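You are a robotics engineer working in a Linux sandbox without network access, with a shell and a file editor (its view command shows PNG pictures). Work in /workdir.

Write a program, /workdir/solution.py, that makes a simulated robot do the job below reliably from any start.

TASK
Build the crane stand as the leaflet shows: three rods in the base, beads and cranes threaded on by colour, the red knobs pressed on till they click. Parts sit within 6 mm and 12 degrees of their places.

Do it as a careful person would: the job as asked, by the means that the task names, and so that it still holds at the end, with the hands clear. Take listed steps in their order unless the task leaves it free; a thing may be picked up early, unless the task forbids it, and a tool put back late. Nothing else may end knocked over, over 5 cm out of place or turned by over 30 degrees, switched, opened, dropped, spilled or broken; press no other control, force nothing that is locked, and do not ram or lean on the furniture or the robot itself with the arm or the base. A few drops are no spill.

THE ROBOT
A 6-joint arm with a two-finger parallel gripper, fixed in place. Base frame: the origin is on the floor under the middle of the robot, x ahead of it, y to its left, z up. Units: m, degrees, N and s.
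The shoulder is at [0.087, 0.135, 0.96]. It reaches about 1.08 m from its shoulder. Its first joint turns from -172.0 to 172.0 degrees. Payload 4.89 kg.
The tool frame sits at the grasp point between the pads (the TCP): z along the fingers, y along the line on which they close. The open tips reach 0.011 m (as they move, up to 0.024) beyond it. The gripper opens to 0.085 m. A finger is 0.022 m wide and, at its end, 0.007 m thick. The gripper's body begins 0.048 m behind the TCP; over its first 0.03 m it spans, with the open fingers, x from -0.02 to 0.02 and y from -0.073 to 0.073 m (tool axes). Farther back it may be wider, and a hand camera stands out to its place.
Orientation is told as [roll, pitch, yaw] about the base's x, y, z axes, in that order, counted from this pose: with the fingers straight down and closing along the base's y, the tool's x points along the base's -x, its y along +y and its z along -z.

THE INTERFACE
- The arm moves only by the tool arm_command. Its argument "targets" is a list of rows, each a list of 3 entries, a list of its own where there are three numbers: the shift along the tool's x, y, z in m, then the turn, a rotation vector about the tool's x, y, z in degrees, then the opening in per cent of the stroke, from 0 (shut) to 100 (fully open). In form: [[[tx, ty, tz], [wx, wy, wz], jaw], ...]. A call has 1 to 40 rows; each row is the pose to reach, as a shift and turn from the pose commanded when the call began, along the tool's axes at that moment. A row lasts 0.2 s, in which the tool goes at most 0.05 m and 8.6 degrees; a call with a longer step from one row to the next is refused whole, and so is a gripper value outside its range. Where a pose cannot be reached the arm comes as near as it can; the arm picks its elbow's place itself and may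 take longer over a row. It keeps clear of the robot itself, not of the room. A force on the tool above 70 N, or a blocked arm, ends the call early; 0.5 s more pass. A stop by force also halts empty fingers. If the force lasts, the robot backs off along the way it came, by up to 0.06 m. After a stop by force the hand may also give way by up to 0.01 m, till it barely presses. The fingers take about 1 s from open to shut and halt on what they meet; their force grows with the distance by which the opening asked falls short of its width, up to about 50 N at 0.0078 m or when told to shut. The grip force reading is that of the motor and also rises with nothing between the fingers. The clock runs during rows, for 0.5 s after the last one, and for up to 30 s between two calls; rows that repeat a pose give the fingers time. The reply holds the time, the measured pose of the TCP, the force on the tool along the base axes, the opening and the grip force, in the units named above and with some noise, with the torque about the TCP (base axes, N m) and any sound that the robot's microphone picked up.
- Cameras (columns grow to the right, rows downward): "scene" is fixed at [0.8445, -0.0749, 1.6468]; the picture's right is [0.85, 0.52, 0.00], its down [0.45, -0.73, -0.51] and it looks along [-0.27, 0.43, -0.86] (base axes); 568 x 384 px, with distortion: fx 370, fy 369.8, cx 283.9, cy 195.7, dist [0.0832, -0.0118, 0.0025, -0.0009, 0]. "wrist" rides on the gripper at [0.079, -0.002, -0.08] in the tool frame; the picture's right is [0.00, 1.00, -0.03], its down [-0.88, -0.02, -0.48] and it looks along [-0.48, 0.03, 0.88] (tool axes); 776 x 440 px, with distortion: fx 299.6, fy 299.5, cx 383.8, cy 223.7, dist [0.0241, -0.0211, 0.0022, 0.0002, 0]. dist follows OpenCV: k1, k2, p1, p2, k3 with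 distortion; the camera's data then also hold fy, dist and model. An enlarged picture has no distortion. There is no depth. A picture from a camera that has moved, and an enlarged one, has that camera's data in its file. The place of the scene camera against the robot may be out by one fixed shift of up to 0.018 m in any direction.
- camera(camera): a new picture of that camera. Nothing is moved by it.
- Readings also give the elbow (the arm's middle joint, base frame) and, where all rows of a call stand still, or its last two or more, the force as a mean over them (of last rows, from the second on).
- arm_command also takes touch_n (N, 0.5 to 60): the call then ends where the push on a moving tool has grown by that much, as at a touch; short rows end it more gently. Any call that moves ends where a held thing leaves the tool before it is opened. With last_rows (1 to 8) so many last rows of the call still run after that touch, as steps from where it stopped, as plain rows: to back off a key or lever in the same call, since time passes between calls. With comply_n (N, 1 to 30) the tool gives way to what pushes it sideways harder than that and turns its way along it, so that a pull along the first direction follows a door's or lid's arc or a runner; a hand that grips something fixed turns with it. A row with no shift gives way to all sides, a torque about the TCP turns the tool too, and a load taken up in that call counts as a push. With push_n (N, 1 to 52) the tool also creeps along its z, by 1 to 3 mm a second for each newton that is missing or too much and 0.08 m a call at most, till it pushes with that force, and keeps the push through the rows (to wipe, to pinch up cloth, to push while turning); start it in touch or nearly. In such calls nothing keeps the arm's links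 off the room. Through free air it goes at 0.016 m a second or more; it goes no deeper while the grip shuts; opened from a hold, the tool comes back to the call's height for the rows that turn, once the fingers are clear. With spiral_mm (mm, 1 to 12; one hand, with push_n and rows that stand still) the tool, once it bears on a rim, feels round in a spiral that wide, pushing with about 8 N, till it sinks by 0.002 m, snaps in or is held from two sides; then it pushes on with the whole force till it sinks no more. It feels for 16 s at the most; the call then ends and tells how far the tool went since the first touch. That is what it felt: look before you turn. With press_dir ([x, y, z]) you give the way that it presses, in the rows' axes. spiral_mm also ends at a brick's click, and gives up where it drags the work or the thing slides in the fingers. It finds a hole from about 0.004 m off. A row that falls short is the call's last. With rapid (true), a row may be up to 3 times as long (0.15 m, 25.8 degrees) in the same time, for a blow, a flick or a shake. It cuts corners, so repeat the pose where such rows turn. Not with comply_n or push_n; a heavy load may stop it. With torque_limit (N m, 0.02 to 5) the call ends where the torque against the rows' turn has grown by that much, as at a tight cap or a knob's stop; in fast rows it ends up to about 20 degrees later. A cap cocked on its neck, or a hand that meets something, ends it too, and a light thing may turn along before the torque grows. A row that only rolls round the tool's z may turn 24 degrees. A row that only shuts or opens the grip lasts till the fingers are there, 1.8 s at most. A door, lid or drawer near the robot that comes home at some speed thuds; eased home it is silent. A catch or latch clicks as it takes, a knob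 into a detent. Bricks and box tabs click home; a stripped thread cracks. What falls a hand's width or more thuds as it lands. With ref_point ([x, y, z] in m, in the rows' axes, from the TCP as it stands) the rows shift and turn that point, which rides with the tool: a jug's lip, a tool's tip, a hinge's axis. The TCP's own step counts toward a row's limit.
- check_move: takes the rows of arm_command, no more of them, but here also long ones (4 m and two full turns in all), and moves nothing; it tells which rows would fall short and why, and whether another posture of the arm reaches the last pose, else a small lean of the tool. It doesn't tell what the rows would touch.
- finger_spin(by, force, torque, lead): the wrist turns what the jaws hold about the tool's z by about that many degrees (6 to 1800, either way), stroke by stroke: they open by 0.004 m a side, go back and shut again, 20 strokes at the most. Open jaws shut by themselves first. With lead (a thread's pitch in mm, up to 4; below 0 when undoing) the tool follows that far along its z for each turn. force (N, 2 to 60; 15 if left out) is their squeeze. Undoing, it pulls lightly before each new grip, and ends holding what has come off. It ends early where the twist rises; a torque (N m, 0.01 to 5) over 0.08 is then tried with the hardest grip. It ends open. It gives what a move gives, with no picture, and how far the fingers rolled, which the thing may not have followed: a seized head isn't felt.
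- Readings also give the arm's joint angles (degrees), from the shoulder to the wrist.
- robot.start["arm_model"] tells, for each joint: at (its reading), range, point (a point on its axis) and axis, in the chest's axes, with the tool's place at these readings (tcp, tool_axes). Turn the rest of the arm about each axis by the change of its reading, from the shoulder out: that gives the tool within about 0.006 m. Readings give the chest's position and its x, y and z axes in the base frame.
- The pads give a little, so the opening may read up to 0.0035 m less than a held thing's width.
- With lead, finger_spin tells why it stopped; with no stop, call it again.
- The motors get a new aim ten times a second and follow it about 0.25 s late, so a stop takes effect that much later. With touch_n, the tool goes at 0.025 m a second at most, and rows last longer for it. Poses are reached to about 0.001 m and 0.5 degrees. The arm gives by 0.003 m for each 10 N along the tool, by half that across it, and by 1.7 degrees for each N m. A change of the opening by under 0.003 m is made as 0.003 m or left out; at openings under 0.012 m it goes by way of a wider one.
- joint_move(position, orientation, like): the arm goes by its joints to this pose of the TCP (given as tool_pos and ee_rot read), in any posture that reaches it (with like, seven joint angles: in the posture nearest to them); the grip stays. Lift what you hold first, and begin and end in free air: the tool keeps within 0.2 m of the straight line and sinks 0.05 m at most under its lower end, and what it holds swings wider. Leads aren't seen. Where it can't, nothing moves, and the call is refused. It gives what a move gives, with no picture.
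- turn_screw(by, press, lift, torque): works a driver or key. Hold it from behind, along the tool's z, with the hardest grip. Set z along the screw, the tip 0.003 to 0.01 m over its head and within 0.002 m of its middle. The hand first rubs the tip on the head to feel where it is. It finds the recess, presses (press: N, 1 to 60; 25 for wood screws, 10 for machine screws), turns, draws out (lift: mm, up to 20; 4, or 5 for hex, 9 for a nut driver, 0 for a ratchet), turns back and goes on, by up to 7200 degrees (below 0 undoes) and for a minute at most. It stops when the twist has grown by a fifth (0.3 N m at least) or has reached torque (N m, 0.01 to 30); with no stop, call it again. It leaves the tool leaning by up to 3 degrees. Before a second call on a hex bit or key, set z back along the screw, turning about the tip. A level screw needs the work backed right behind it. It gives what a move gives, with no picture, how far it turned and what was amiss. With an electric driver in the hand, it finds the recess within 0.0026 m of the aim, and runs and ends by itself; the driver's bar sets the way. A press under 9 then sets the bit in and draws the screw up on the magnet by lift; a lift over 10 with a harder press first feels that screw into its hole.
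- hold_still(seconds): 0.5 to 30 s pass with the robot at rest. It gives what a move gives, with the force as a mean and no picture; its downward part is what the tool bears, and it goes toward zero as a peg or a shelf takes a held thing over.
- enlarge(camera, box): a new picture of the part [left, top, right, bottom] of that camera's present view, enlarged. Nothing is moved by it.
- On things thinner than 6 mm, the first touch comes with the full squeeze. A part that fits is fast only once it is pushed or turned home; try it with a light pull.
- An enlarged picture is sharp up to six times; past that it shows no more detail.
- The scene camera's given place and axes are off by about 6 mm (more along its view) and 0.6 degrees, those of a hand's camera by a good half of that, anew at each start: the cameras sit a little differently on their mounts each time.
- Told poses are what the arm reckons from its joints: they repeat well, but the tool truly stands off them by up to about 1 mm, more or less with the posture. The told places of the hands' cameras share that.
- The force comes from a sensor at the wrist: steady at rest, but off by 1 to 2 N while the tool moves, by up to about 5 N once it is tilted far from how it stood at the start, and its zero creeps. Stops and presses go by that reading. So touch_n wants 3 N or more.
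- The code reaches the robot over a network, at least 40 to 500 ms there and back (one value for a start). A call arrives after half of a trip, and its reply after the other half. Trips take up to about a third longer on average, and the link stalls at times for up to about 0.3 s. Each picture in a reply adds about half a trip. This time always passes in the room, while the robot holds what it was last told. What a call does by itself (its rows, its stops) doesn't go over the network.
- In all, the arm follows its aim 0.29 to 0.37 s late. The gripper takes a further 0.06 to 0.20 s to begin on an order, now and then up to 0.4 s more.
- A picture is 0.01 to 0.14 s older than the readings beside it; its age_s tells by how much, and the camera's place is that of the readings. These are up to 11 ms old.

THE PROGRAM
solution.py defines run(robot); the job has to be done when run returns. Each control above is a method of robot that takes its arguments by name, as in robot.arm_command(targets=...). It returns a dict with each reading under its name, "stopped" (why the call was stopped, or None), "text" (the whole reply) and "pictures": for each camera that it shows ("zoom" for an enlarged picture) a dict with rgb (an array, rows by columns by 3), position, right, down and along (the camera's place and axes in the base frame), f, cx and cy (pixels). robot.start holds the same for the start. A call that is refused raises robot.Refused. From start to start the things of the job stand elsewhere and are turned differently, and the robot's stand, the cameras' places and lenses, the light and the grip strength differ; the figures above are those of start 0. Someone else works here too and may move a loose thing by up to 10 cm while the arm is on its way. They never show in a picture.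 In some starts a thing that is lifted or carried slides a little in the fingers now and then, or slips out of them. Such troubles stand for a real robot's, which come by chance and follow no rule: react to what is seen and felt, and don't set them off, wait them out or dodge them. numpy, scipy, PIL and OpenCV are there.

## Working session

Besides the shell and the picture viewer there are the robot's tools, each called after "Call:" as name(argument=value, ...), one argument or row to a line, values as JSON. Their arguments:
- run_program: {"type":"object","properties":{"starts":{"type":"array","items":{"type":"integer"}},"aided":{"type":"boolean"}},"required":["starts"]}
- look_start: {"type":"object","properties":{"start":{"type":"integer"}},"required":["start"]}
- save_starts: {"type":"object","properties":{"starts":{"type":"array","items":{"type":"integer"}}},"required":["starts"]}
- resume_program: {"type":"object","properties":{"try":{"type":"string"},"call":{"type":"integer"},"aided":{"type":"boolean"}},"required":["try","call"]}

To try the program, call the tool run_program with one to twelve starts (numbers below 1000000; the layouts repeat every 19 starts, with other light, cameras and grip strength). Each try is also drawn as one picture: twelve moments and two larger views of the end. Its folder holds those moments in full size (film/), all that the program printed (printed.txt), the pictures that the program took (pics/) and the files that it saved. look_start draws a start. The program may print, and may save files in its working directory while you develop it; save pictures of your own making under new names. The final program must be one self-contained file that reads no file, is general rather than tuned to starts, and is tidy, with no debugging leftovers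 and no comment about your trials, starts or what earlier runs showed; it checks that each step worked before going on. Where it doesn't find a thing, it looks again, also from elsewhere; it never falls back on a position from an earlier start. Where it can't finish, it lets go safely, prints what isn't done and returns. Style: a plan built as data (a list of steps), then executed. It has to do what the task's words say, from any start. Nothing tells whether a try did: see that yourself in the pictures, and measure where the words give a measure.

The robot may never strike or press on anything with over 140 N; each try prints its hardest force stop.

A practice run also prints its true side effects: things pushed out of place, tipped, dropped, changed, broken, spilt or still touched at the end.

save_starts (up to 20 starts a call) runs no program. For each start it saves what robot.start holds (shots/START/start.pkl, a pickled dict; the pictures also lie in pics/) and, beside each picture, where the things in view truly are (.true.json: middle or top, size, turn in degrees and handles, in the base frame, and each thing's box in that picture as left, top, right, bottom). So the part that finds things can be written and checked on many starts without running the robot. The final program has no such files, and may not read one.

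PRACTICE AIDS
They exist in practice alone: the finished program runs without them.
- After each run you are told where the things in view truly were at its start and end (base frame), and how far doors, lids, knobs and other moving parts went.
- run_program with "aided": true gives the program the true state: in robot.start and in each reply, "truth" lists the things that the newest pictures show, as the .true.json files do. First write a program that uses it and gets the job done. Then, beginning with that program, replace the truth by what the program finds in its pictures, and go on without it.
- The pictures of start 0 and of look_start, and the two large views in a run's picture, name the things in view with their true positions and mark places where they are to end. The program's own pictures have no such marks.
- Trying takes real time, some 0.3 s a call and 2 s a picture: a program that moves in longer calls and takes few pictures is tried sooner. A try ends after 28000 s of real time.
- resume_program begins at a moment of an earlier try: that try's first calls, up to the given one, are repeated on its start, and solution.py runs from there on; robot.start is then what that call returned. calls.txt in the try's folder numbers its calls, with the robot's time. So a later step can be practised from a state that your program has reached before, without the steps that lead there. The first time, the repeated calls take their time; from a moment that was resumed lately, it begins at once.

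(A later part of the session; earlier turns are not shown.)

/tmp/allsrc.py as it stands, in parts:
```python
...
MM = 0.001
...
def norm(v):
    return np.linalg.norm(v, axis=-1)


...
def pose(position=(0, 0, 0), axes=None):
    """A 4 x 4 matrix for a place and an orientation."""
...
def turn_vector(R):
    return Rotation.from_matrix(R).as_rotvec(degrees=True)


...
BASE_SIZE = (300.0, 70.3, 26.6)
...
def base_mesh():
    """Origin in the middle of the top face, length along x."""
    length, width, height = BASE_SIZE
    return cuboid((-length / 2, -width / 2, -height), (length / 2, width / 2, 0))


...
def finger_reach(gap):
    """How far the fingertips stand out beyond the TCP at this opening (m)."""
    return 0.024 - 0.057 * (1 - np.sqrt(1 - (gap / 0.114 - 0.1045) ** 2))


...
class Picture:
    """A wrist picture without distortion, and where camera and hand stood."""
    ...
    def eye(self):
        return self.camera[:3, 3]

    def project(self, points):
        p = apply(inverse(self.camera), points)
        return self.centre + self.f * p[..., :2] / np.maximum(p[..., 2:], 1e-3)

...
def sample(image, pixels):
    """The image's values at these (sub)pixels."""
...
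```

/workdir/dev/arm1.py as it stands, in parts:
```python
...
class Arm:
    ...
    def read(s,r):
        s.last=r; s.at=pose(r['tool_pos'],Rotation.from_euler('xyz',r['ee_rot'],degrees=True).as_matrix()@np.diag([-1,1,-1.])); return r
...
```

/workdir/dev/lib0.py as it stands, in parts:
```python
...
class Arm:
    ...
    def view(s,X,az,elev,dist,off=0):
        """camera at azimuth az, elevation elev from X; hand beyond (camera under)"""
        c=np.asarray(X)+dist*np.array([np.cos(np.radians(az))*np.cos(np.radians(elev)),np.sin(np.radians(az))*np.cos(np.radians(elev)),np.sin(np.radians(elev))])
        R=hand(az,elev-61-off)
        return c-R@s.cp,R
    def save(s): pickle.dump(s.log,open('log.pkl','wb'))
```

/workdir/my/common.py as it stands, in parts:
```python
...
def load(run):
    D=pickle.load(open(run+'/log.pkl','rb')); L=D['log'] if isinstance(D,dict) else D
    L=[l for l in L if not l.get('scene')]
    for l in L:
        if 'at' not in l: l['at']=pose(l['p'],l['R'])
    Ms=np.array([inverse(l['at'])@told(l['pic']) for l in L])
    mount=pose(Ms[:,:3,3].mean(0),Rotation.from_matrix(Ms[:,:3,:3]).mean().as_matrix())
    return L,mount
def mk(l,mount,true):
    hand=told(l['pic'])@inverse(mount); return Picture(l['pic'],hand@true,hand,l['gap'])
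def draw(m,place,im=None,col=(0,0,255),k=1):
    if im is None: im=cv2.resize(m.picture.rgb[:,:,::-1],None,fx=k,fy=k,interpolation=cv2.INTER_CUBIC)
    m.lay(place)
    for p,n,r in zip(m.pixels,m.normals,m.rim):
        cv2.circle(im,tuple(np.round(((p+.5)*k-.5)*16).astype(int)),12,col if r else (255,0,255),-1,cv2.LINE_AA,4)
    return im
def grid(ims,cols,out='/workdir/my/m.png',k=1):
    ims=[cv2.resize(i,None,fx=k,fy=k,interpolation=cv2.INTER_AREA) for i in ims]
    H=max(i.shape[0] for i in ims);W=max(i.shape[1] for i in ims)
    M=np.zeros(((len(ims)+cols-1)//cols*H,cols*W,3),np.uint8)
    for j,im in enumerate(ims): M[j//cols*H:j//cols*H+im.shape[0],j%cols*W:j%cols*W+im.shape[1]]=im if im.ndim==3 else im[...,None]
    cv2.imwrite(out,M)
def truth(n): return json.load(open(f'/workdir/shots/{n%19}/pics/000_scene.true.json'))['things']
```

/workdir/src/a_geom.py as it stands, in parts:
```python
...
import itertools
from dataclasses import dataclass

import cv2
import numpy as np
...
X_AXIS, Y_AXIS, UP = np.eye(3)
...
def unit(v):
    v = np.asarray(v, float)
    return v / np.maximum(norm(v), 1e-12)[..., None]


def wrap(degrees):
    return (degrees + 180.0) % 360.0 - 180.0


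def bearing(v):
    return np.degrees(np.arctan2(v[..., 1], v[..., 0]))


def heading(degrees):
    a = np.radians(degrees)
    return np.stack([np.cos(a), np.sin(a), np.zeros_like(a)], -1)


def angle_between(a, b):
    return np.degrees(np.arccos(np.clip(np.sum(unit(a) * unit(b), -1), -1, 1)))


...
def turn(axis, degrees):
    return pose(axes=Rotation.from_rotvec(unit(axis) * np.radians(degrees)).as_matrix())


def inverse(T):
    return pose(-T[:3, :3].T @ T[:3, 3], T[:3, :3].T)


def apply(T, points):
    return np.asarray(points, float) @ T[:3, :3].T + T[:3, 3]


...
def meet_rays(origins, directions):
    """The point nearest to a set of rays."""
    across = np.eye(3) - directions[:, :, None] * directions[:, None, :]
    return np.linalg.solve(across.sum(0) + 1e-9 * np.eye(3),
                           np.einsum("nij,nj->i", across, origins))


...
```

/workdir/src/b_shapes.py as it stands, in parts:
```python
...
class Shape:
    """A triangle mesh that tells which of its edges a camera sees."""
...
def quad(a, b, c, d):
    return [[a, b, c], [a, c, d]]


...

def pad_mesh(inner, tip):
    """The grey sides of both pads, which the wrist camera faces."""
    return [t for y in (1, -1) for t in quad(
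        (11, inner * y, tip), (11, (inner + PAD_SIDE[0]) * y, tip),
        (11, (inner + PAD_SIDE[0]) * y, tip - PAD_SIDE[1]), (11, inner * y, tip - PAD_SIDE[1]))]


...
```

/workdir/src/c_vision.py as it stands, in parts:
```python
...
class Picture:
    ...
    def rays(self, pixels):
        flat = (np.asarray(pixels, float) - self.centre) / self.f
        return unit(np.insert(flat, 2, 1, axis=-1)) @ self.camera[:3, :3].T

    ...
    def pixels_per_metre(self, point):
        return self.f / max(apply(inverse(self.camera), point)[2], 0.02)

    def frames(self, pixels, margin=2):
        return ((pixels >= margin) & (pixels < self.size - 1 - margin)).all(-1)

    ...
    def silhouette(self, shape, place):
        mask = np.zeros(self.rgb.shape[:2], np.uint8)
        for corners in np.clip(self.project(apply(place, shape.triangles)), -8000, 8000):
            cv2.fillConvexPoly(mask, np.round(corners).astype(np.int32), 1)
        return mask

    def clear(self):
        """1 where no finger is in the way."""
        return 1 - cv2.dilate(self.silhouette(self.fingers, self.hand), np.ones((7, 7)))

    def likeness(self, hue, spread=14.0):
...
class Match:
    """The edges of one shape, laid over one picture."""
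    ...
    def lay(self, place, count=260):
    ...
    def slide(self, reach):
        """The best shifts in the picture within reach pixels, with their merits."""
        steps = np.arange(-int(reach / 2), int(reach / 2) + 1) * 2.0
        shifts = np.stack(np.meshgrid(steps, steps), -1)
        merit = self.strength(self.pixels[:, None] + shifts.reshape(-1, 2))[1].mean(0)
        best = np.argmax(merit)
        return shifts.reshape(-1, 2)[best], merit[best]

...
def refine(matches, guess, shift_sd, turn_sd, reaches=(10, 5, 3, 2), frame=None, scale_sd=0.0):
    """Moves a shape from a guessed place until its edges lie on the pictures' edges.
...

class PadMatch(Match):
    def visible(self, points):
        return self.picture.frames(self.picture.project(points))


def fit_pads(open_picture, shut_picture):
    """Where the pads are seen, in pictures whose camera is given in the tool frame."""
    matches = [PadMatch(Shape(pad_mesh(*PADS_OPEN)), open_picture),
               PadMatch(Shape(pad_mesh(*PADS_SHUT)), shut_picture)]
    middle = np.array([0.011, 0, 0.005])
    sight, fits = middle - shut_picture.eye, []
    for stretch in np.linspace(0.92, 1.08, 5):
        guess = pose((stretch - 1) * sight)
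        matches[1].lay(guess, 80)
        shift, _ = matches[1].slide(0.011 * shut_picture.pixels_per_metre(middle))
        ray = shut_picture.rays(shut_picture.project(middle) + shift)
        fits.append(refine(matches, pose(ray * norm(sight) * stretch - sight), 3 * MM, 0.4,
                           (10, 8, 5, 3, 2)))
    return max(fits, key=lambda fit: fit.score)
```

View /workdir/my/m.png

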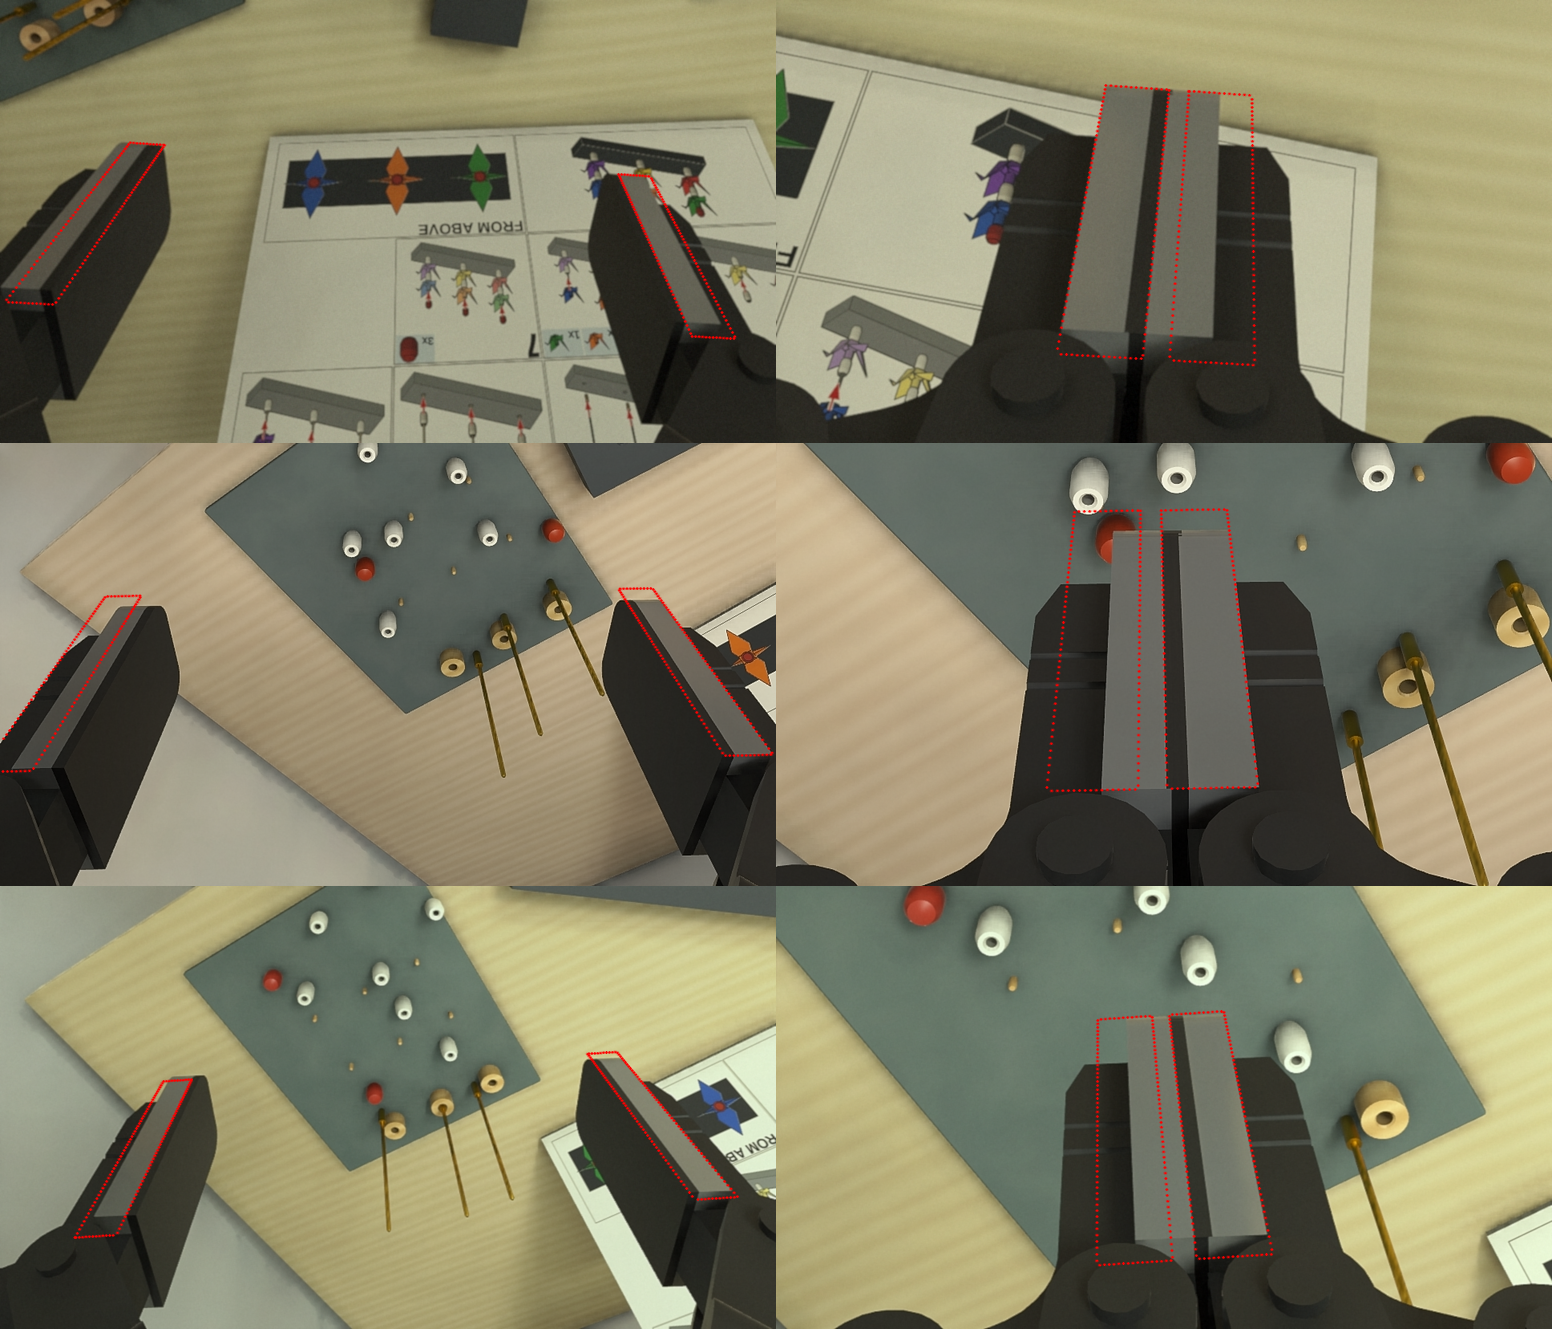

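```bash
cd /workdir/my && cat > t_pads2.py <<'E'
from common import *
import common
L,mount=load('/workdir/runs/003_start14'); N={l['name']:l for l in L}
print([ (l['name'],round(l['gap']*1000,1),round(l['pic']['f'])) for l in L])
true=mount@pose(np.array([-0.63,-4.21,-2.56])*MM,Rotation.from_rotvec([0,-0.23,0.26],degrees=True).as_matrix())
ims=[]
for n in ('open','f20','f0','shut'):
    l=N[n]; P=Picture(l['pic'],true,np.eye(4),l['gap'])
    h=l['gap']/2*1000
    for sg in (1,-1):
        y,z=np.meshgrid(np.arange(-4,12,0.05)+h,np.arange(30,-32,-0.1))
        X=np.stack([y*0+11,y*sg,z],-1)*MM
        im=sample(P.rgb.astype(np.float32),P.project(X))
        g=im.mean(2); t=finger_reach(l['gap'])*1000
        rows=(z[:,0]<t-10)&(z[:,0]>t-30); pr=g[rows].mean(0); d=np.gradient(pr)
        i0=np.argmax(d[:140]); i1=i0+np.argmin(d[i0:i0+130])
        pc=g[:,i0+20:i1-20].mean(1); dc=np.abs(np.gradient(pc)); zz=z[:,0]
        top=zz[np.argmax(dc*(abs(zz-t)<3))]; bot=zz[np.argmax(dc*(abs(zz-t+37.5)<3))]
        print(n,sg,round(h,2),'inner',y[0,i0].round(2),'outer',y[0,i1].round(2),'top',top.round(2),'bot',bot.round(2))
        ims.append(np.clip(im[:,:,::-1]*1.5,0,255).astype(np.uint8))
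grid(ims,4)
E
python t_pads2.py
```

```text
[('open', 85.2, 290), ('f20', 20.0, 1166), ('f0', 0.0, 1166), ('shut', 0.0, 290), ('crane226_75', 84.8, 1166), ('crane226_40', 84.8, 1166), ('crane180_40', 84.8, 1166), ('crane136_40', 84.8, 1166), ('crane136_25', 84.8, 1167), ('crane136_65', 84.8, 1166), ('crane90_50', 84.8, 1166), ('crane46_50', 84.8, 1166)]
open 1 42.6 inner 42.35 outer 47.5 top 8.8 bot -25.8
open -1 42.6 inner 45.55 outer 51.1 top 9.0 bot -25.7
f20 1 10.0 inner 10.05 outer 15.05 top 21.5 bot -12.6
f20 -1 10.0 inner 12.95 outer 18.15 top 21.7 bot -12.6
f0 1 0.0 inner -0.65 outer 4.1 top 21.4 bot -12.8
f0 -1 0.0 inner 2.2 outer 7.2 top 21.4 bot -12.8
shut 1 0.0 inner -1.35 outer 4.0 top 21.6 bot -12.7
shut -1 0.0 inner -4.0 outer 1.35 top 21.7 bot -12.7
```

View /workdir/my/m.png

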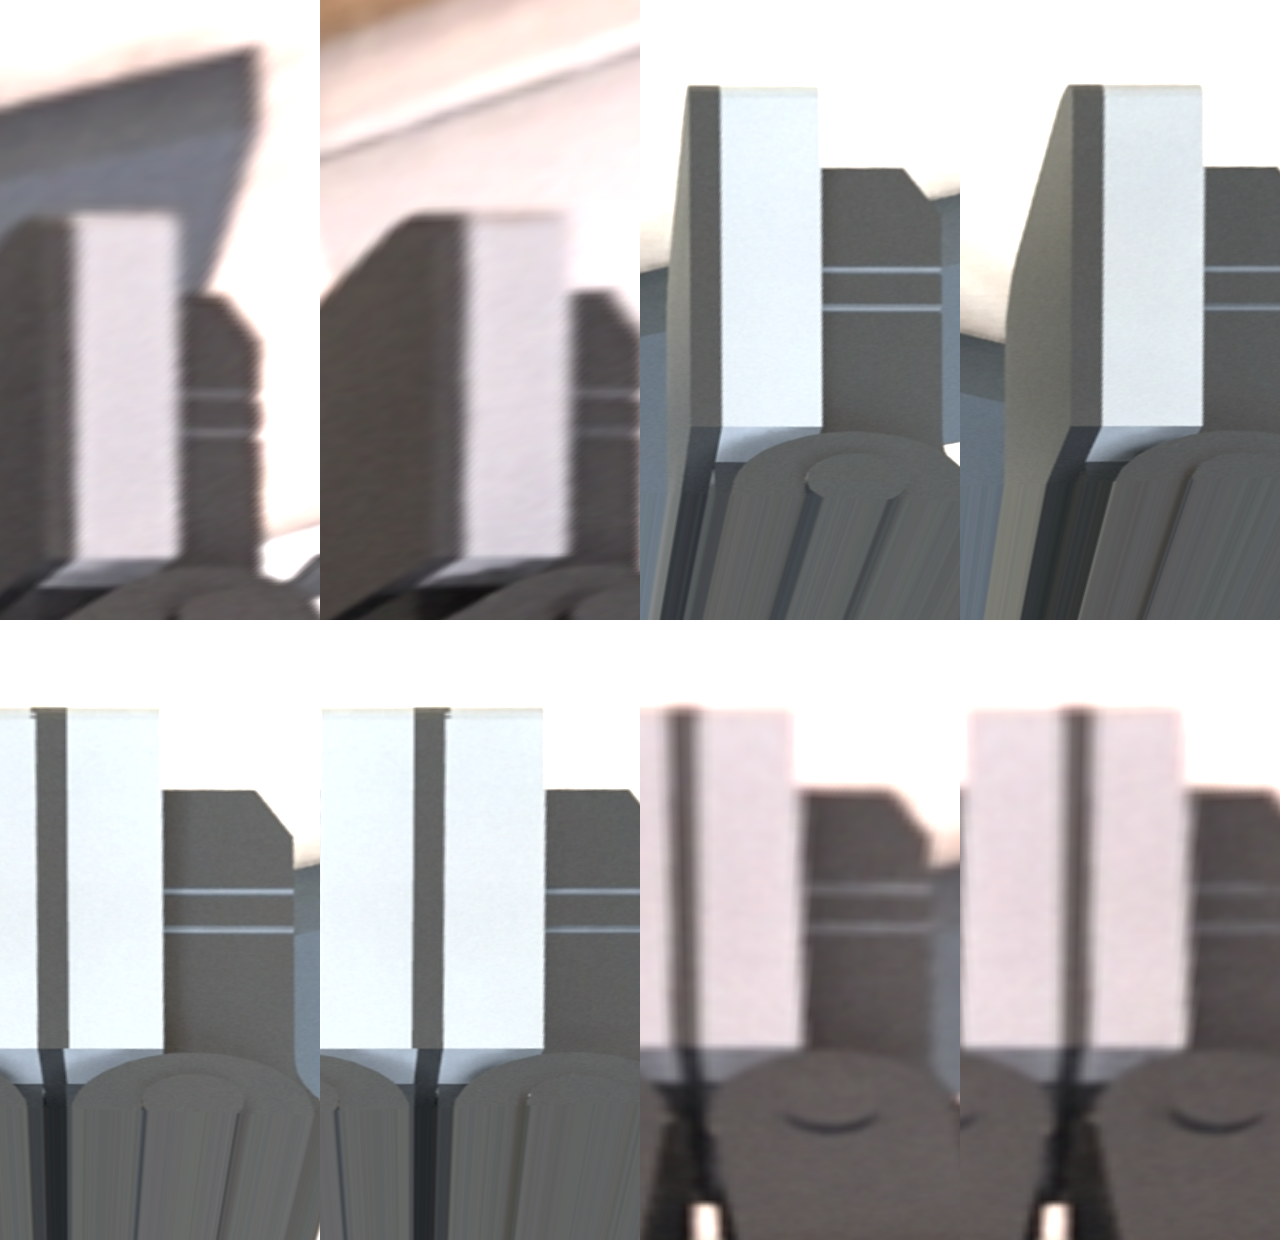

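```bash
cd /workdir && python - <<'E'
import re
s=open('src/b_shapes.py').read()
i=s.index('def pad_mesh')
s=s[:i]+'''def pad_mesh(gap):
    """The grey sides of both pads, which the wrist camera faces."""
    inner, end = gap / 2 / MM + 1.45, finger_reach(gap) / MM - 2.2
    return [t for y in (1, -1) for t in quad(
        (11, inner * y, end), (11, (inner + 5.1) * y, end),
        (11, (inner + 5.1) * y, end - 34.3), (11, inner * y, end - 34.3))]


'''
open('src/b_shapes.py','w').write(s)
s=open('src/c_vision.py').read()
i=s.index('class PadMatch')
s=s[:i]+'''class PadMatch(Match):
    """The pads' light sides against the dark fingers."""

    def __init__(self, picture):
        super().__init__(Shape(pad_mesh(picture.gap)), picture)

    def visible(self, points):
        return self.picture.frames(self.picture.project(points))

    def strength(self, pixels):
        contrast, merit = super().strength(pixels)
        step, image = 1.5 * self.normals[:, None], self.picture.smooth
        rise = (sample(image, pixels + step) - sample(image, pixels - step)).sum(-1)
        return contrast, merit * np.where(rise > 0, 1, 0.2)


def fit_pads(wide_picture, narrow_picture):
    """Where the pads are seen, in pictures whose camera is given in the tool frame."""
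    matches = [PadMatch(wide_picture), PadMatch(narrow_picture)]
    middle = np.array([0.011, 0, 0.005])
    sight, fits = middle - narrow_picture.eye, []
    for stretch in np.linspace(0.92, 1.08, 5):
        matches[1].lay(pose((stretch - 1) * sight), 80)
        shift, _ = matches[1].slide(0.011 * narrow_picture.pixels_per_metre(middle))
        ray = narrow_picture.rays(narrow_picture.project(middle) + shift)
        fits.append(refine(matches, pose(ray * norm(sight) * stretch - sight), 3 * MM, 0.2,
                           (10, 8, 5, 3, 2)))
    return max(fits, key=lambda fit: fit.score)


'''
open('src/c_vision.py','w').write(s)
E
cd my && cat > t_pads.py <<'E'
from common import *
ims=[]
for run in sorted(glob.glob('/workdir/runs/01[01]_*'))+['/workdir/runs/003_start14']:
    L,mount=load(run); N={l['name']:l for l in L}
    P=[Picture(N[n]['pic'],mount,np.eye(4),N[n]['gap'] if N[n]['gap']>0.002 else -0.0013) for n in(('pads_open','pads_shut') if 'pads_open' in N else ('open','f20'))]
    t=time.time(); f=fit_pads(*P)
    print(run[-10:],round(f.score,2),f.place[:3,3]*1000,turn_vector(f.place[:3,:3]),mount[:3,3]*1000,round(time.time()-t,1))
    ims+=[draw(PadMatch(p),f.place) for p in P]
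grid(ims[:4],2)
E
python t_pads.py; python -c "import cv2;print(cv2.__version__, hasattr(cv2,'SIFT_create'))"; python - <<'E'
import json
d=json.load(open('/workdir/shots/3/pics/000_scene.true.json'));print(d.keys()); 
for t in d['things'][:30]: print(t)
E
```

```text
10_start13 0.75 [-0.35 -1.56  4.57] [ 0.22 -0.15 -0.15] [ 79.56   1.55 -82.84] 1.0
011_start0 0.8 [ 5.94  0.75 -2.88] [-0.17 -0.14  0.08] [ 79.18  -0.64 -78.97] 0.8
11_start12 0.8 [ 3.51  1.89 -3.61] [-0.01 -0.12  0.3 ] [ 81.29  -3.86 -84.81] 0.6
11_start16 0.78 [-2.56  0.68  4.46] [-0.23  0.03  0.7 ] [ 83.58   6.06 -79.38] 0.7
011_start2 0.63 [-3.06  1.74  3.23] [-0.07  0.04 -0.36] [ 76.92   6.34 -82.07] 0.8
011_start4 0.77 [-4.17 -0.12  4.19] [ 0.11 -0.17  0.42] [ 80.34   1.02 -84.46] 0.7
011_start6 0.8 [ 0.36  3.11 -7.86] [0.03 0.1  0.08] [ 79.86   3.98 -81.45] 0.8
011_start7 0.8 [ 4.66  2.68 -8.28] [ 0.18 -0.25  0.31] [ 82.1    6.39 -81.53] 0.7
011_start9 0.77 [ 1.29 -4.3   2.84] [ 0.15 -0.04  0.3 ] [ 75.32   3.23 -79.94] 0.7
03_start14 0.87 [-4.76 -0.54  0.42] [0.1  0.16 0.16] [ 82.06   4.2  -83.29] 0.7
4.12.0 True
dict_keys(['time_s', 'things'])
{'name': 'slate crane base', 'centre': [0.595, 0.5, 0.748], 'size': [0.303, 0.071, 0.027], 'yaw': -41.0, 'tilt': 0, 'foot_top_z': [0.735, 0.761], 'box': [245, 133, 334, 216]}
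{'name': 'brass rod', 'centre': [0.852, 0.355, 0.813], 'size': [0.008, 0.008, 0.141], 'yaw': 28.0, 'tilt': 0, 'foot_top_z': [0.742, 0.884], 'box': [374, 200, 390, 231]}
{'name': 'white paper bead', 'centre': [0.732, 0.285, 0.755], 'size': [0.015, 0.015, 0.025], 'yaw': -152.0, 'tilt': 0, 'foot_top_z': [0.742, 0.767], 'box': [325, 240, 331, 249]}
{'name': 'small red crane', 'centre': [0.395, 0.801, 0.766], 'size': [0.08, 0.103, 0.045], 'yaw': 35.0, 'tilt': 0, 'foot_top_z': [0.741, 0.791], 'box': [229, 80, 250, 99]}
{'name': 'white paper bead', 'centre': [0.76, 0.35, 0.747], 'size': [0.015, 0.015, 0.025], 'yaw': -159.0, 'tilt': 0, 'foot_top_z': [0.735, 0.76], 'box': [337, 221, 344, 230]}
{'name': 'small blue crane', 'centre': [0.315, 0.745, 0.766], 'size': [0.08, 0.103, 0.045], 'yaw': 35.0, 'tilt': 0, 'foot_top_z': [0.741, 0.791], 'box': [200, 88, 223, 108]}
{'name': 'brass rod', 'centre': [0.887, 0.307, 0.813], 'size': [0.008, 0.008, 0.141], 'yaw': -81.0, 'tilt': 0, 'foot_top_z': [0.742, 0.884], 'box': [388, 220, 406, 249]}
{'name': 'white paper bead', 'centre': [0.807, 0.251, 0.755], 'size': [0.015, 0.015, 0.025], 'yaw': 11.0, 'tilt': 0, 'foot_top_z': [0.742, 0.767], 'box': [354, 257, 361, 265]}
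{'name': 'small yellow crane', 'centre': [0.382, 0.651, 0.766], 'size': [0.08, 0.103, 0.045], 'yaw': 35.0, 'tilt': 0, 'foot_top_z': [0.741, 0.791], 'box': [214, 111, 236, 133]}
{'name': 'white paper bead', 'centre': [0.722, 0.222, 0.755], 'size': [0.015, 0.015, 0.025], 'yaw': 116.0, 'tilt': 0, 'foot_top_z': [0.742, 0.767], 'box': [319, 263, 325, 271]}
{'name': 'small purple crane', 'centre': [0.461, 0.707, 0.766], 'size': [0.08, 0.103, 0.045], 'yaw': 35.0, 'tilt': 0, 'foot_top_z': [0.741, 0.791], 'box': [243, 101, 266, 122]}
{'name': 'brass rod', 'centre': [0.961, 0.288, 0.813], 'size': [0.008, 0.008, 0.141], 'yaw': 165.0, 'tilt': 0, 'foot_top_z': [0.742, 0.884], 'box': [418, 232, 441, 259]}
{'name': 'white paper bead', 'centre': [0.89, 0.154, 0.755], 'size': [0.015, 0.015, 0.025], 'yaw': -33.0, 'tilt': 0, 'foot_top_z': [0.742, 0.767], 'box': [389, 301, 397, 309]}
{'name': 'small orange crane', 'centre': [0.261, 0.634, 0.766], 'size': [0.08, 0.103, 0.045], 'yaw': 121.0, 'tilt': 0, 'foot_top_z': [0.741, 0.791], 'box': [169, 110, 202, 129]}
{'name': 'white paper bead', 'centre': [0.841, 0.237, 0.755], 'size': [0.015, 0.015, 0.025], 'yaw': -22.0, 'tilt': 0, 'foot_top_z': [0.742, 0.767], 'box': [368, 265, 376, 273]}
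{'name': 'small green crane', 'centre': [0.2, 0.677, 0.766], 'size': [0.08, 0.103, 0.045], 'yaw': -61.0, 'tilt': 0, 'foot_top_z': [0.741, 0.791], 'box': [154, 98, 187, 117]}
```

View /workdir/my/m.png

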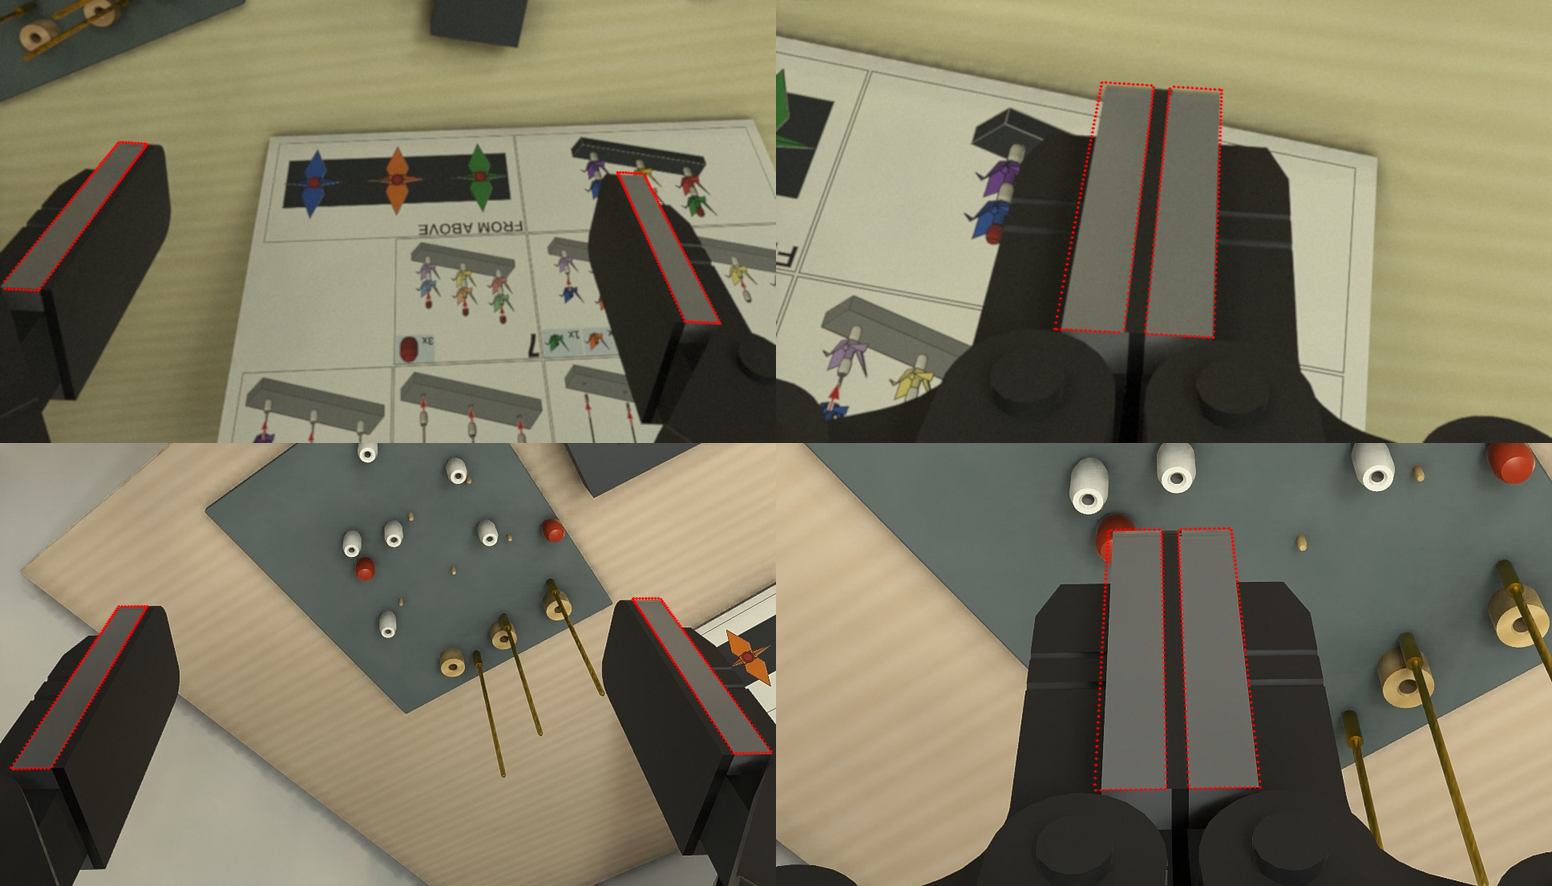

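```bash
cd /workdir && cat > src/d_survey.py <<'E'
# ---------------------------------------------------------------- table, base and leaflet

def level_grid(centre, radius, step):
    """A level square of points round a centre; x runs along the rows."""
    ticks = np.arange(-radius, radius + step / 2, step)
    x, y = np.meshgrid(ticks, ticks)
    return (centre + np.stack([x, y, 0 * x], -1)).astype(np.float32)


def peaks(votes, spacing, floor, count):
    """The indices of the highest local maxima of a map, best first."""
    votes, found = votes.copy(), []
    while len(found) < count and votes.max() > floor:
        row, column = np.unravel_index(np.argmax(votes), votes.shape)
        found.append((row, column))
        cv2.circle(votes, (int(column), int(row)), int(spacing), float(floor), -1)
    return found


def seen_from_above(pictures, images, grid):
    """Each picture's image at the grid's points, and where these are in view."""
    pixels = [picture.project(grid) for picture in pictures]
    return (np.array([sample(image, at) for image, at in zip(images, pixels)]),
            np.array([sample(picture.clear, at) * picture.frames(at)
                      for picture, at in zip(pictures, pixels)]))


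def rough_level(pictures, centre):
    """The height at which the pictures' patterns agree best."""
    patterns = [np.tanh(4 * (cv2.GaussianBlur(p.shade, (0, 0), 1.5)
                             - cv2.GaussianBlur(p.shade, (0, 0), 5))) for p in pictures]

    def agreement(height):
        values, seen = seen_from_above(pictures, patterns,
                                       level_grid(np.r_[centre[:2], height], 0.6, 6 * MM))
        own = ((values * seen) ** 2).sum(0)
        return np.sum((values * seen).sum(0) ** 2 - own) / (np.sum(own * (seen.sum(0) - 1)) + 1)

    best = max(pictures[0].eye[2] - np.arange(0.25, 0.7, 0.012), key=agreement)
    return max(best + np.arange(-9, 10, 3) * MM, key=agreement)


def find_base(pictures, centre, radius):
    """The dark bar whose top lies near the height of `centre`, or None."""
    step, shape = 4 * MM, Shape(base_mesh())
    grid = level_grid(centre, radius, step)
    values, seen = seen_from_above(pictures, [p.shade for p in pictures], grid)
    shade = ((values * seen).sum(0) / np.maximum(seen.sum(0), 1e-3)).astype(np.float32)
    patch = level_grid(np.zeros(3), 0.18, step)
    yaws, darkness = np.arange(0, 180, 4), []
    for yaw in yaws:
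        u, v = (patch @ heading(a) / MM for a in (yaw, yaw + 90))
        half_u, half_v = BASE_SIZE[0] / 2, BASE_SIZE[1] / 2
        inside = (abs(u) < half_u) & (abs(v) < half_v)
        sides = [(abs(v - sign * (half_v + 14)) < 8) & (abs(u) < half_u) for sign in (1, -1)]
        sides += [(abs(u - sign * (half_u + 20)) < 8) & (abs(v) < half_v) for sign in (1, -1)]
        steps = [cv2.filter2D(shade, -1, side / side.sum() - inside / inside.sum()) for side in sides]
        darkness.append(np.min(steps, 0) + np.mean(steps, 0))
    matches, fits = [Match(shape, picture) for picture in pictures], []
    for at in peaks(np.max(darkness, 0), 0.06 / step, 0.1, 4):
        guess = pose(grid[at]) @ turn(UP, yaws[np.argmax(darkness, 0)[at]])
        fits.append(refine(matches, guess, 10 * MM, (0, 0, 3), (7, 5, 3, 2, 2), scale_sd=0.04))
    return max((fit for fit in fits if fit.score > 0.45 and abs(fit.scale - 1) < 0.12),
               key=lambda fit: fit.score, default=None)


def matched_points(pictures):
    """Points in space whose looks are the same in two of the pictures."""
    sift, cloud = cv2.SIFT_create(contrastThreshold=0.02), []
    marks = [sift.detectAndCompute(cv2.cvtColor(p.rgb, cv2.COLOR_RGB2GRAY), p.clear.astype(np.uint8))
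             for p in pictures]
    for (a, (keys_a, looks_a)), (b, (keys_b, looks_b)) in itertools.combinations(zip(pictures, marks), 2):
        eyes = np.array([a.eye, b.eye])
        if min(len(keys_a), len(keys_b)) < 2 or norm(a.eye - b.eye) < 0.05:
            continue
        for best, second in cv2.BFMatcher().knnMatch(looks_a, looks_b, k=2):
            if best.distance < 0.8 * second.distance:
                rays = np.array([a.rays(keys_a[best.queryIdx].pt), b.rays(keys_b[best.trainIdx].pt)])
                point = meet_rays(eyes, rays)
                if angle_between(point - eyes, rays).max() < 0.2 < 5 < angle_between(*rays):
                    cloud.append(point)
    return np.reshape(cloud, (-1, 3))


def leaning_plane(cloud, eye):
    """A frame (x right, y up, z toward the eye) on the steep plane with most of the points."""
    chance, best = np.random.default_rng(0), np.zeros(len(cloud), bool)
    for a, b, c in cloud[chance.integers(len(cloud), size=(600, 3))] if len(cloud) else ():
        normal = unit(np.cross(b - a, c - a))
        near = np.abs((cloud - a) @ normal) < 4 * MM
        if 0.4 < norm(normal[:2]) and near.sum() > best.sum():
            best = near
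    if best.sum() < 30:
        return None
    middle = cloud[best].mean(0)
    normal = np.linalg.svd(cloud[best] - middle, full_matrices=False)[2][2]
    normal *= np.sign(normal @ (eye - middle))
    right = unit(np.cross(UP, normal))
    return pose(middle, np.array([right, np.cross(normal, right), normal]).T)


E
python - <<'E'
s=open('/workdir/src/c_vision.py').read()
s=s.replace('''    def clear(self):
        """1 where no finger is in the way."""
        return 1 - cv2.dilate(self.silhouette(self.fingers, self.hand), np.ones((7, 7)))
''','''    @cached_property
    def clear(self):
        """1 where no finger is in the way."""
        hidden = cv2.dilate(self.silhouette(self.fingers, self.hand), np.ones((7, 7)))
        return 1 - hidden.astype(np.float32)

    @cached_property
    def shade(self):
        """Log brightness, counted from the picture's median."""
        shade = np.log(self.smooth.mean(2) + 8)
        return shade - np.median(shade[self.clear > 0])
''')
open('/workdir/src/c_vision.py','w').write(s)
s=open('/workdir/src/a_geom.py').read()
s=s.replace("from dataclasses import dataclass\n","from dataclasses import dataclass\nfrom functools import cached_property\n")
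open('/workdir/src/a_geom.py','w').write(s)
E
cd my && cat >> common.py <<'E'
import os
def calibrated(run):
    L,mount=load(run); N={l['name']:l for l in L}
    f='/tmp/cal_'+run.strip('/').split('_')[-1]+'.npy'
    if not os.path.exists(f):
        P=[Picture(N[n]['pic'],mount,np.eye(4),N[n]['gap'] if N[n]['gap']>0.002 else -0.0013) for n in(('pads_open','pads_shut') if 'pads_open' in N else ('open','f20'))]
        np.save(f,inverse(fit_pads(*P).place)@mount)
    true=np.load(f)
    return lambda *names:[mk(l,mount,true) for l in L if l['name'] in names or (names[0].endswith('*') and l['name'].startswith(names[0][:-1]))]
E
cat > t_base.py <<'E'
from common import *
ims=[];leafs=[]
for run in sorted(glob.glob('/workdir/runs/011_*')):
    n=int(run.split('start')[1]); get=calibrated(run); P=get('over')
    tb=[t for t in truth(n) if 'base' in t['name']][0]
    c=P[2].eye+0.25*unit((P[2].eye-[0.06,0,0])*[1,1,0])
    t=time.time(); h=rough_level(P,c); t1=time.time()-t
    f=find_base(P,np.r_[c[:2],h+0.021],0.45); t2=time.time()-t
    print(n,round((h-tb['foot_top_z'][0])*1000,1),round(f.score,2),round(f.scale,4),round(tb['size'][0]/.3,3),(f.place[:3,3]-[*tb['centre'][:2],tb['foot_top_z'][1]])*1000,round(wrap(2*(bearing(f.place[:3,0])-tb['yaw']))/2,1),round(t1,1),round(t2,1))
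    Q=get('over','leaf'); cl=matched_points(Q); cl=cl[cl[:,2]>h+0.03]
    F=leaning_plane(cl,Q[-1].eye); print('   leaf',len(cl),F[:3,3],F[:3,2],round(time.time()-t,1))
    g=apply(F,level_grid(np.zeros(3),0.36,0.001)[::-1][60:-200])
    p=Q[-1]; leafs.append(sample(p.rgb,p.project(g))[:,:,::-1])
grid(leafs,2,k=1)
E
python t_base.py
```

```text
0 23.2 0.99 1.0471 1.053 [-1.46 -2.25 -0.16] 0.0 0.6 1.2
   leaf 397 [0.78 0.62 0.85] [-0.54 -0.66  0.52] 1.9
12 18.4 0.83 1.038 1.05 [-2.72  0.42  2.18] 0.3 0.7 1.2
   leaf 299 [0.81 0.61 0.85] [-0.61 -0.63  0.48] 1.9
16 10.8 0.89 0.9757 0.983 [-4.25 -2.19  1.35] 0.3 0.6 1.2
   leaf 347 [0.81 0.68 0.82] [-0.47 -0.7   0.53] 1.8
2 4.8 0.92 0.9815 0.983 [ 0.48 -0.54 -5.16] -0.6 0.6 1.2
   leaf 313 [0.78 0.61 0.81] [-0.8  -0.4   0.45] 1.8
4 11.4 0.86 1.0288 1.027 [-0.64 -0.95 -2.95] 0.7 0.6 1.2
   leaf 329 [0.26 0.91 0.86] [-0.03 -0.88  0.47] 1.8
6 4.6 0.63 1.061 1.047 [338.36 126.14   1.21] -16.6 0.6 1.1
   leaf 246 [0.82 0.72 0.81] [-0.55 -0.64  0.54] 1.7
7 16.7 0.92 1.011 1.017 [-1.26 -0.93  1.65] 0.2 0.6 1.2
   leaf 307 [0.78 0.54 0.85] [-0.48 -0.71  0.52] 1.7
9 4.2 0.92 1.0258 1.027 [-2.26 -0.09 -0.69] 0.3 0.6 1.2
   leaf 208 [0.86 0.58 0.8 ] [-0.68 -0.55  0.49] 1.7
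```

View /workdir/my/m.png

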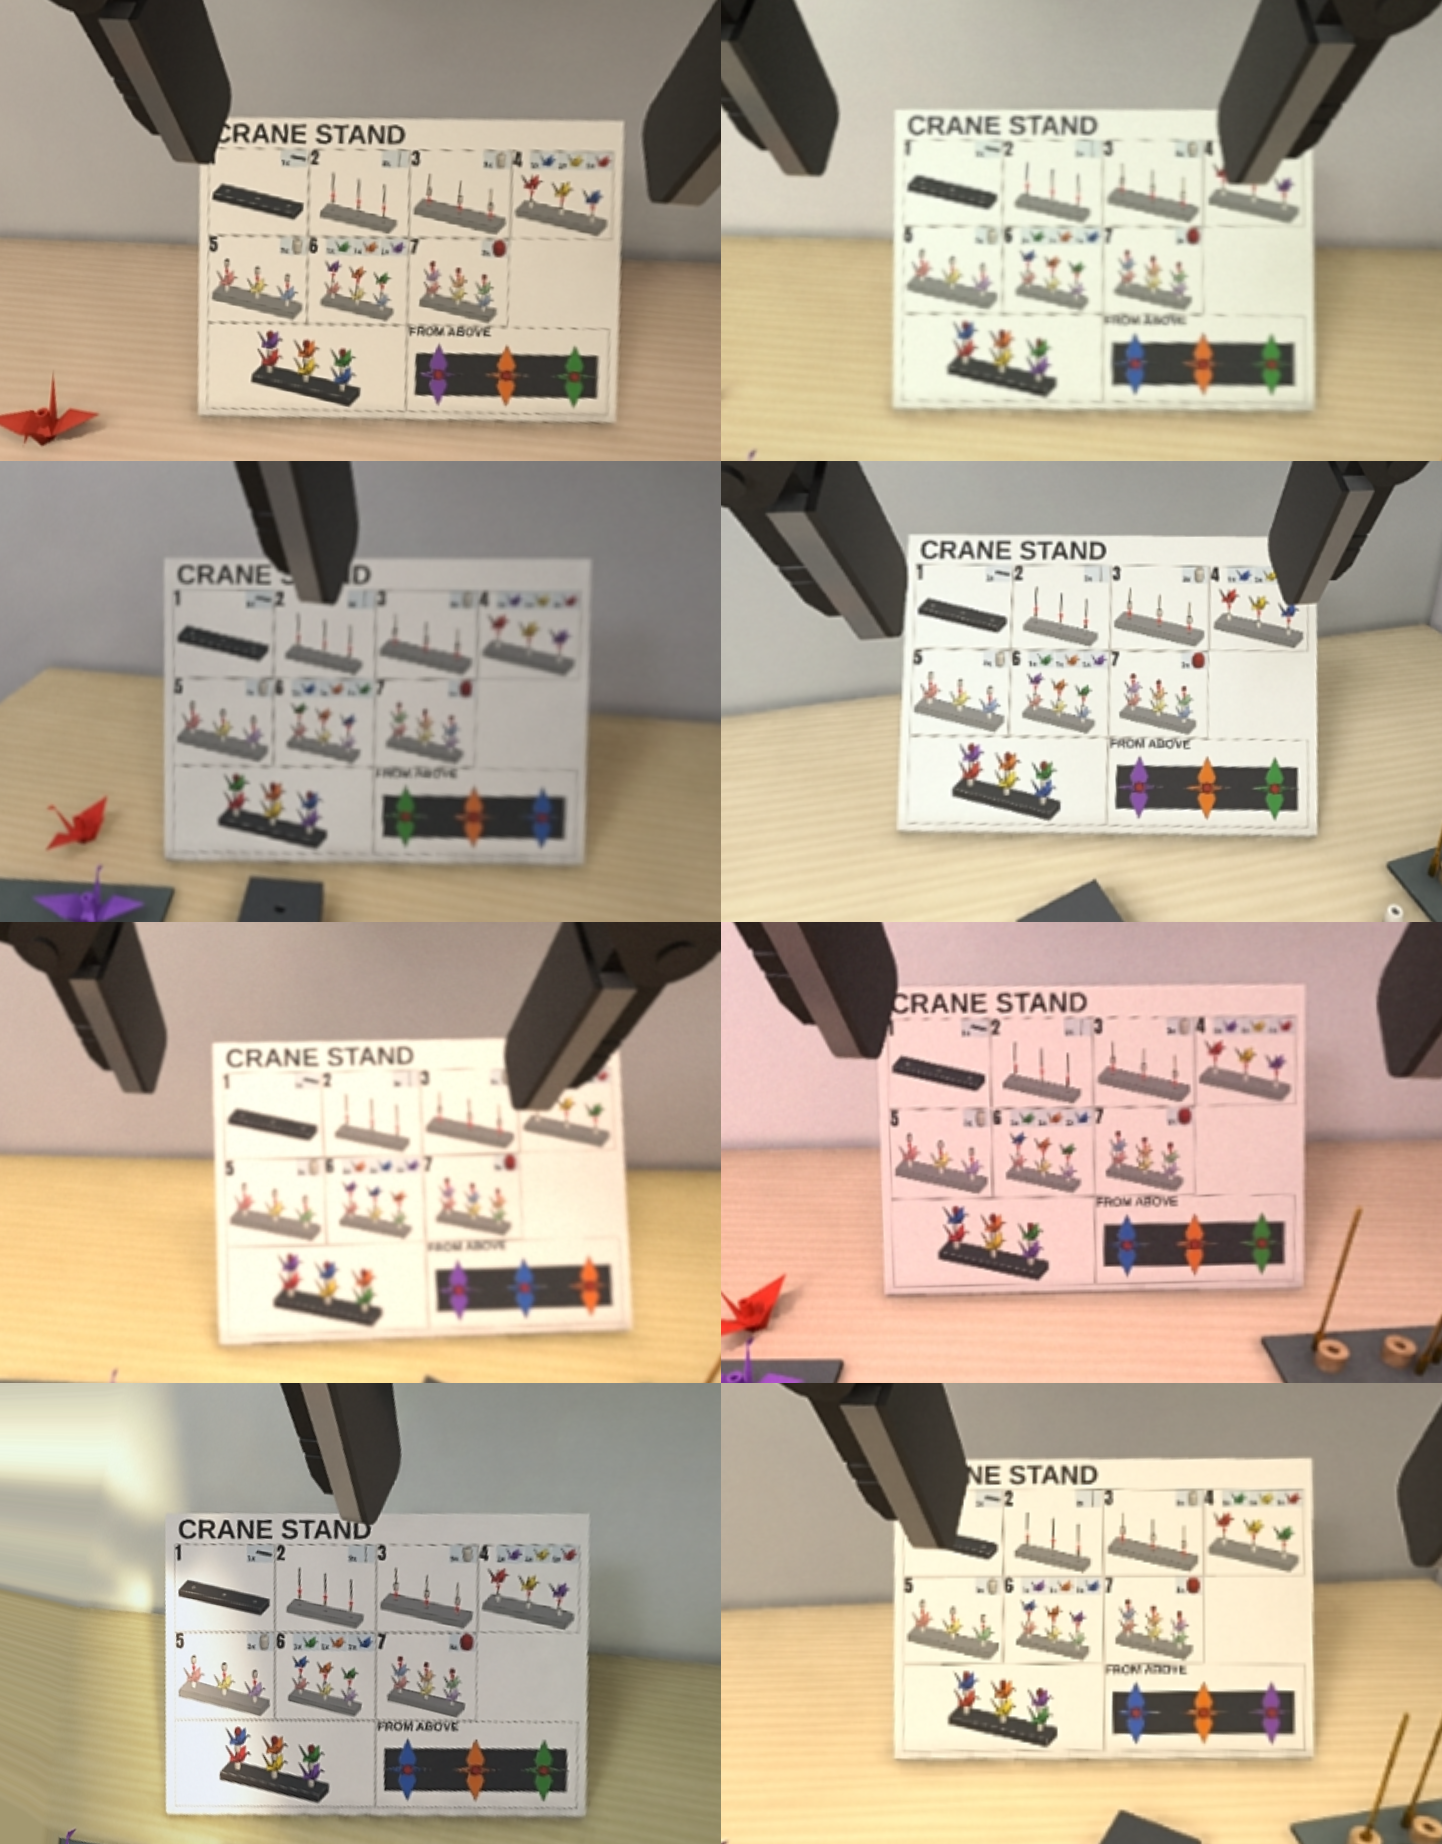

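```bash
cd /workdir/my && cat > t3.py <<'E'
from common import *
get=calibrated('/workdir/runs/011_start6'); P=get('over')
ims=[p.rgb[:,:,::-1] for p in P[1:3]]
leafs=[]
for run in sorted(glob.glob('/workdir/runs/011_*')):
    get=calibrated(run)
    Q=get('over','leaf'); cl=matched_points(Q); cl=cl[cl[:,2]>0.78]
    F=leaning_plane(cl,Q[-1].eye)
    F=F@pose([0,(0.78-F[2,3])/F[2,1],0])
    g=apply(F,level_grid(np.zeros(3),0.26,0.00067)[::-1][310:-330])
    p=get('leafz')[0]; leafs.append(sample(p.rgb,p.project(g))[:,:,::-1])
grid(ims+[np.vstack(leafs[:4]),np.vstack(leafs[4:])],2)
E
python t3.py
```

```text
(no output)
```

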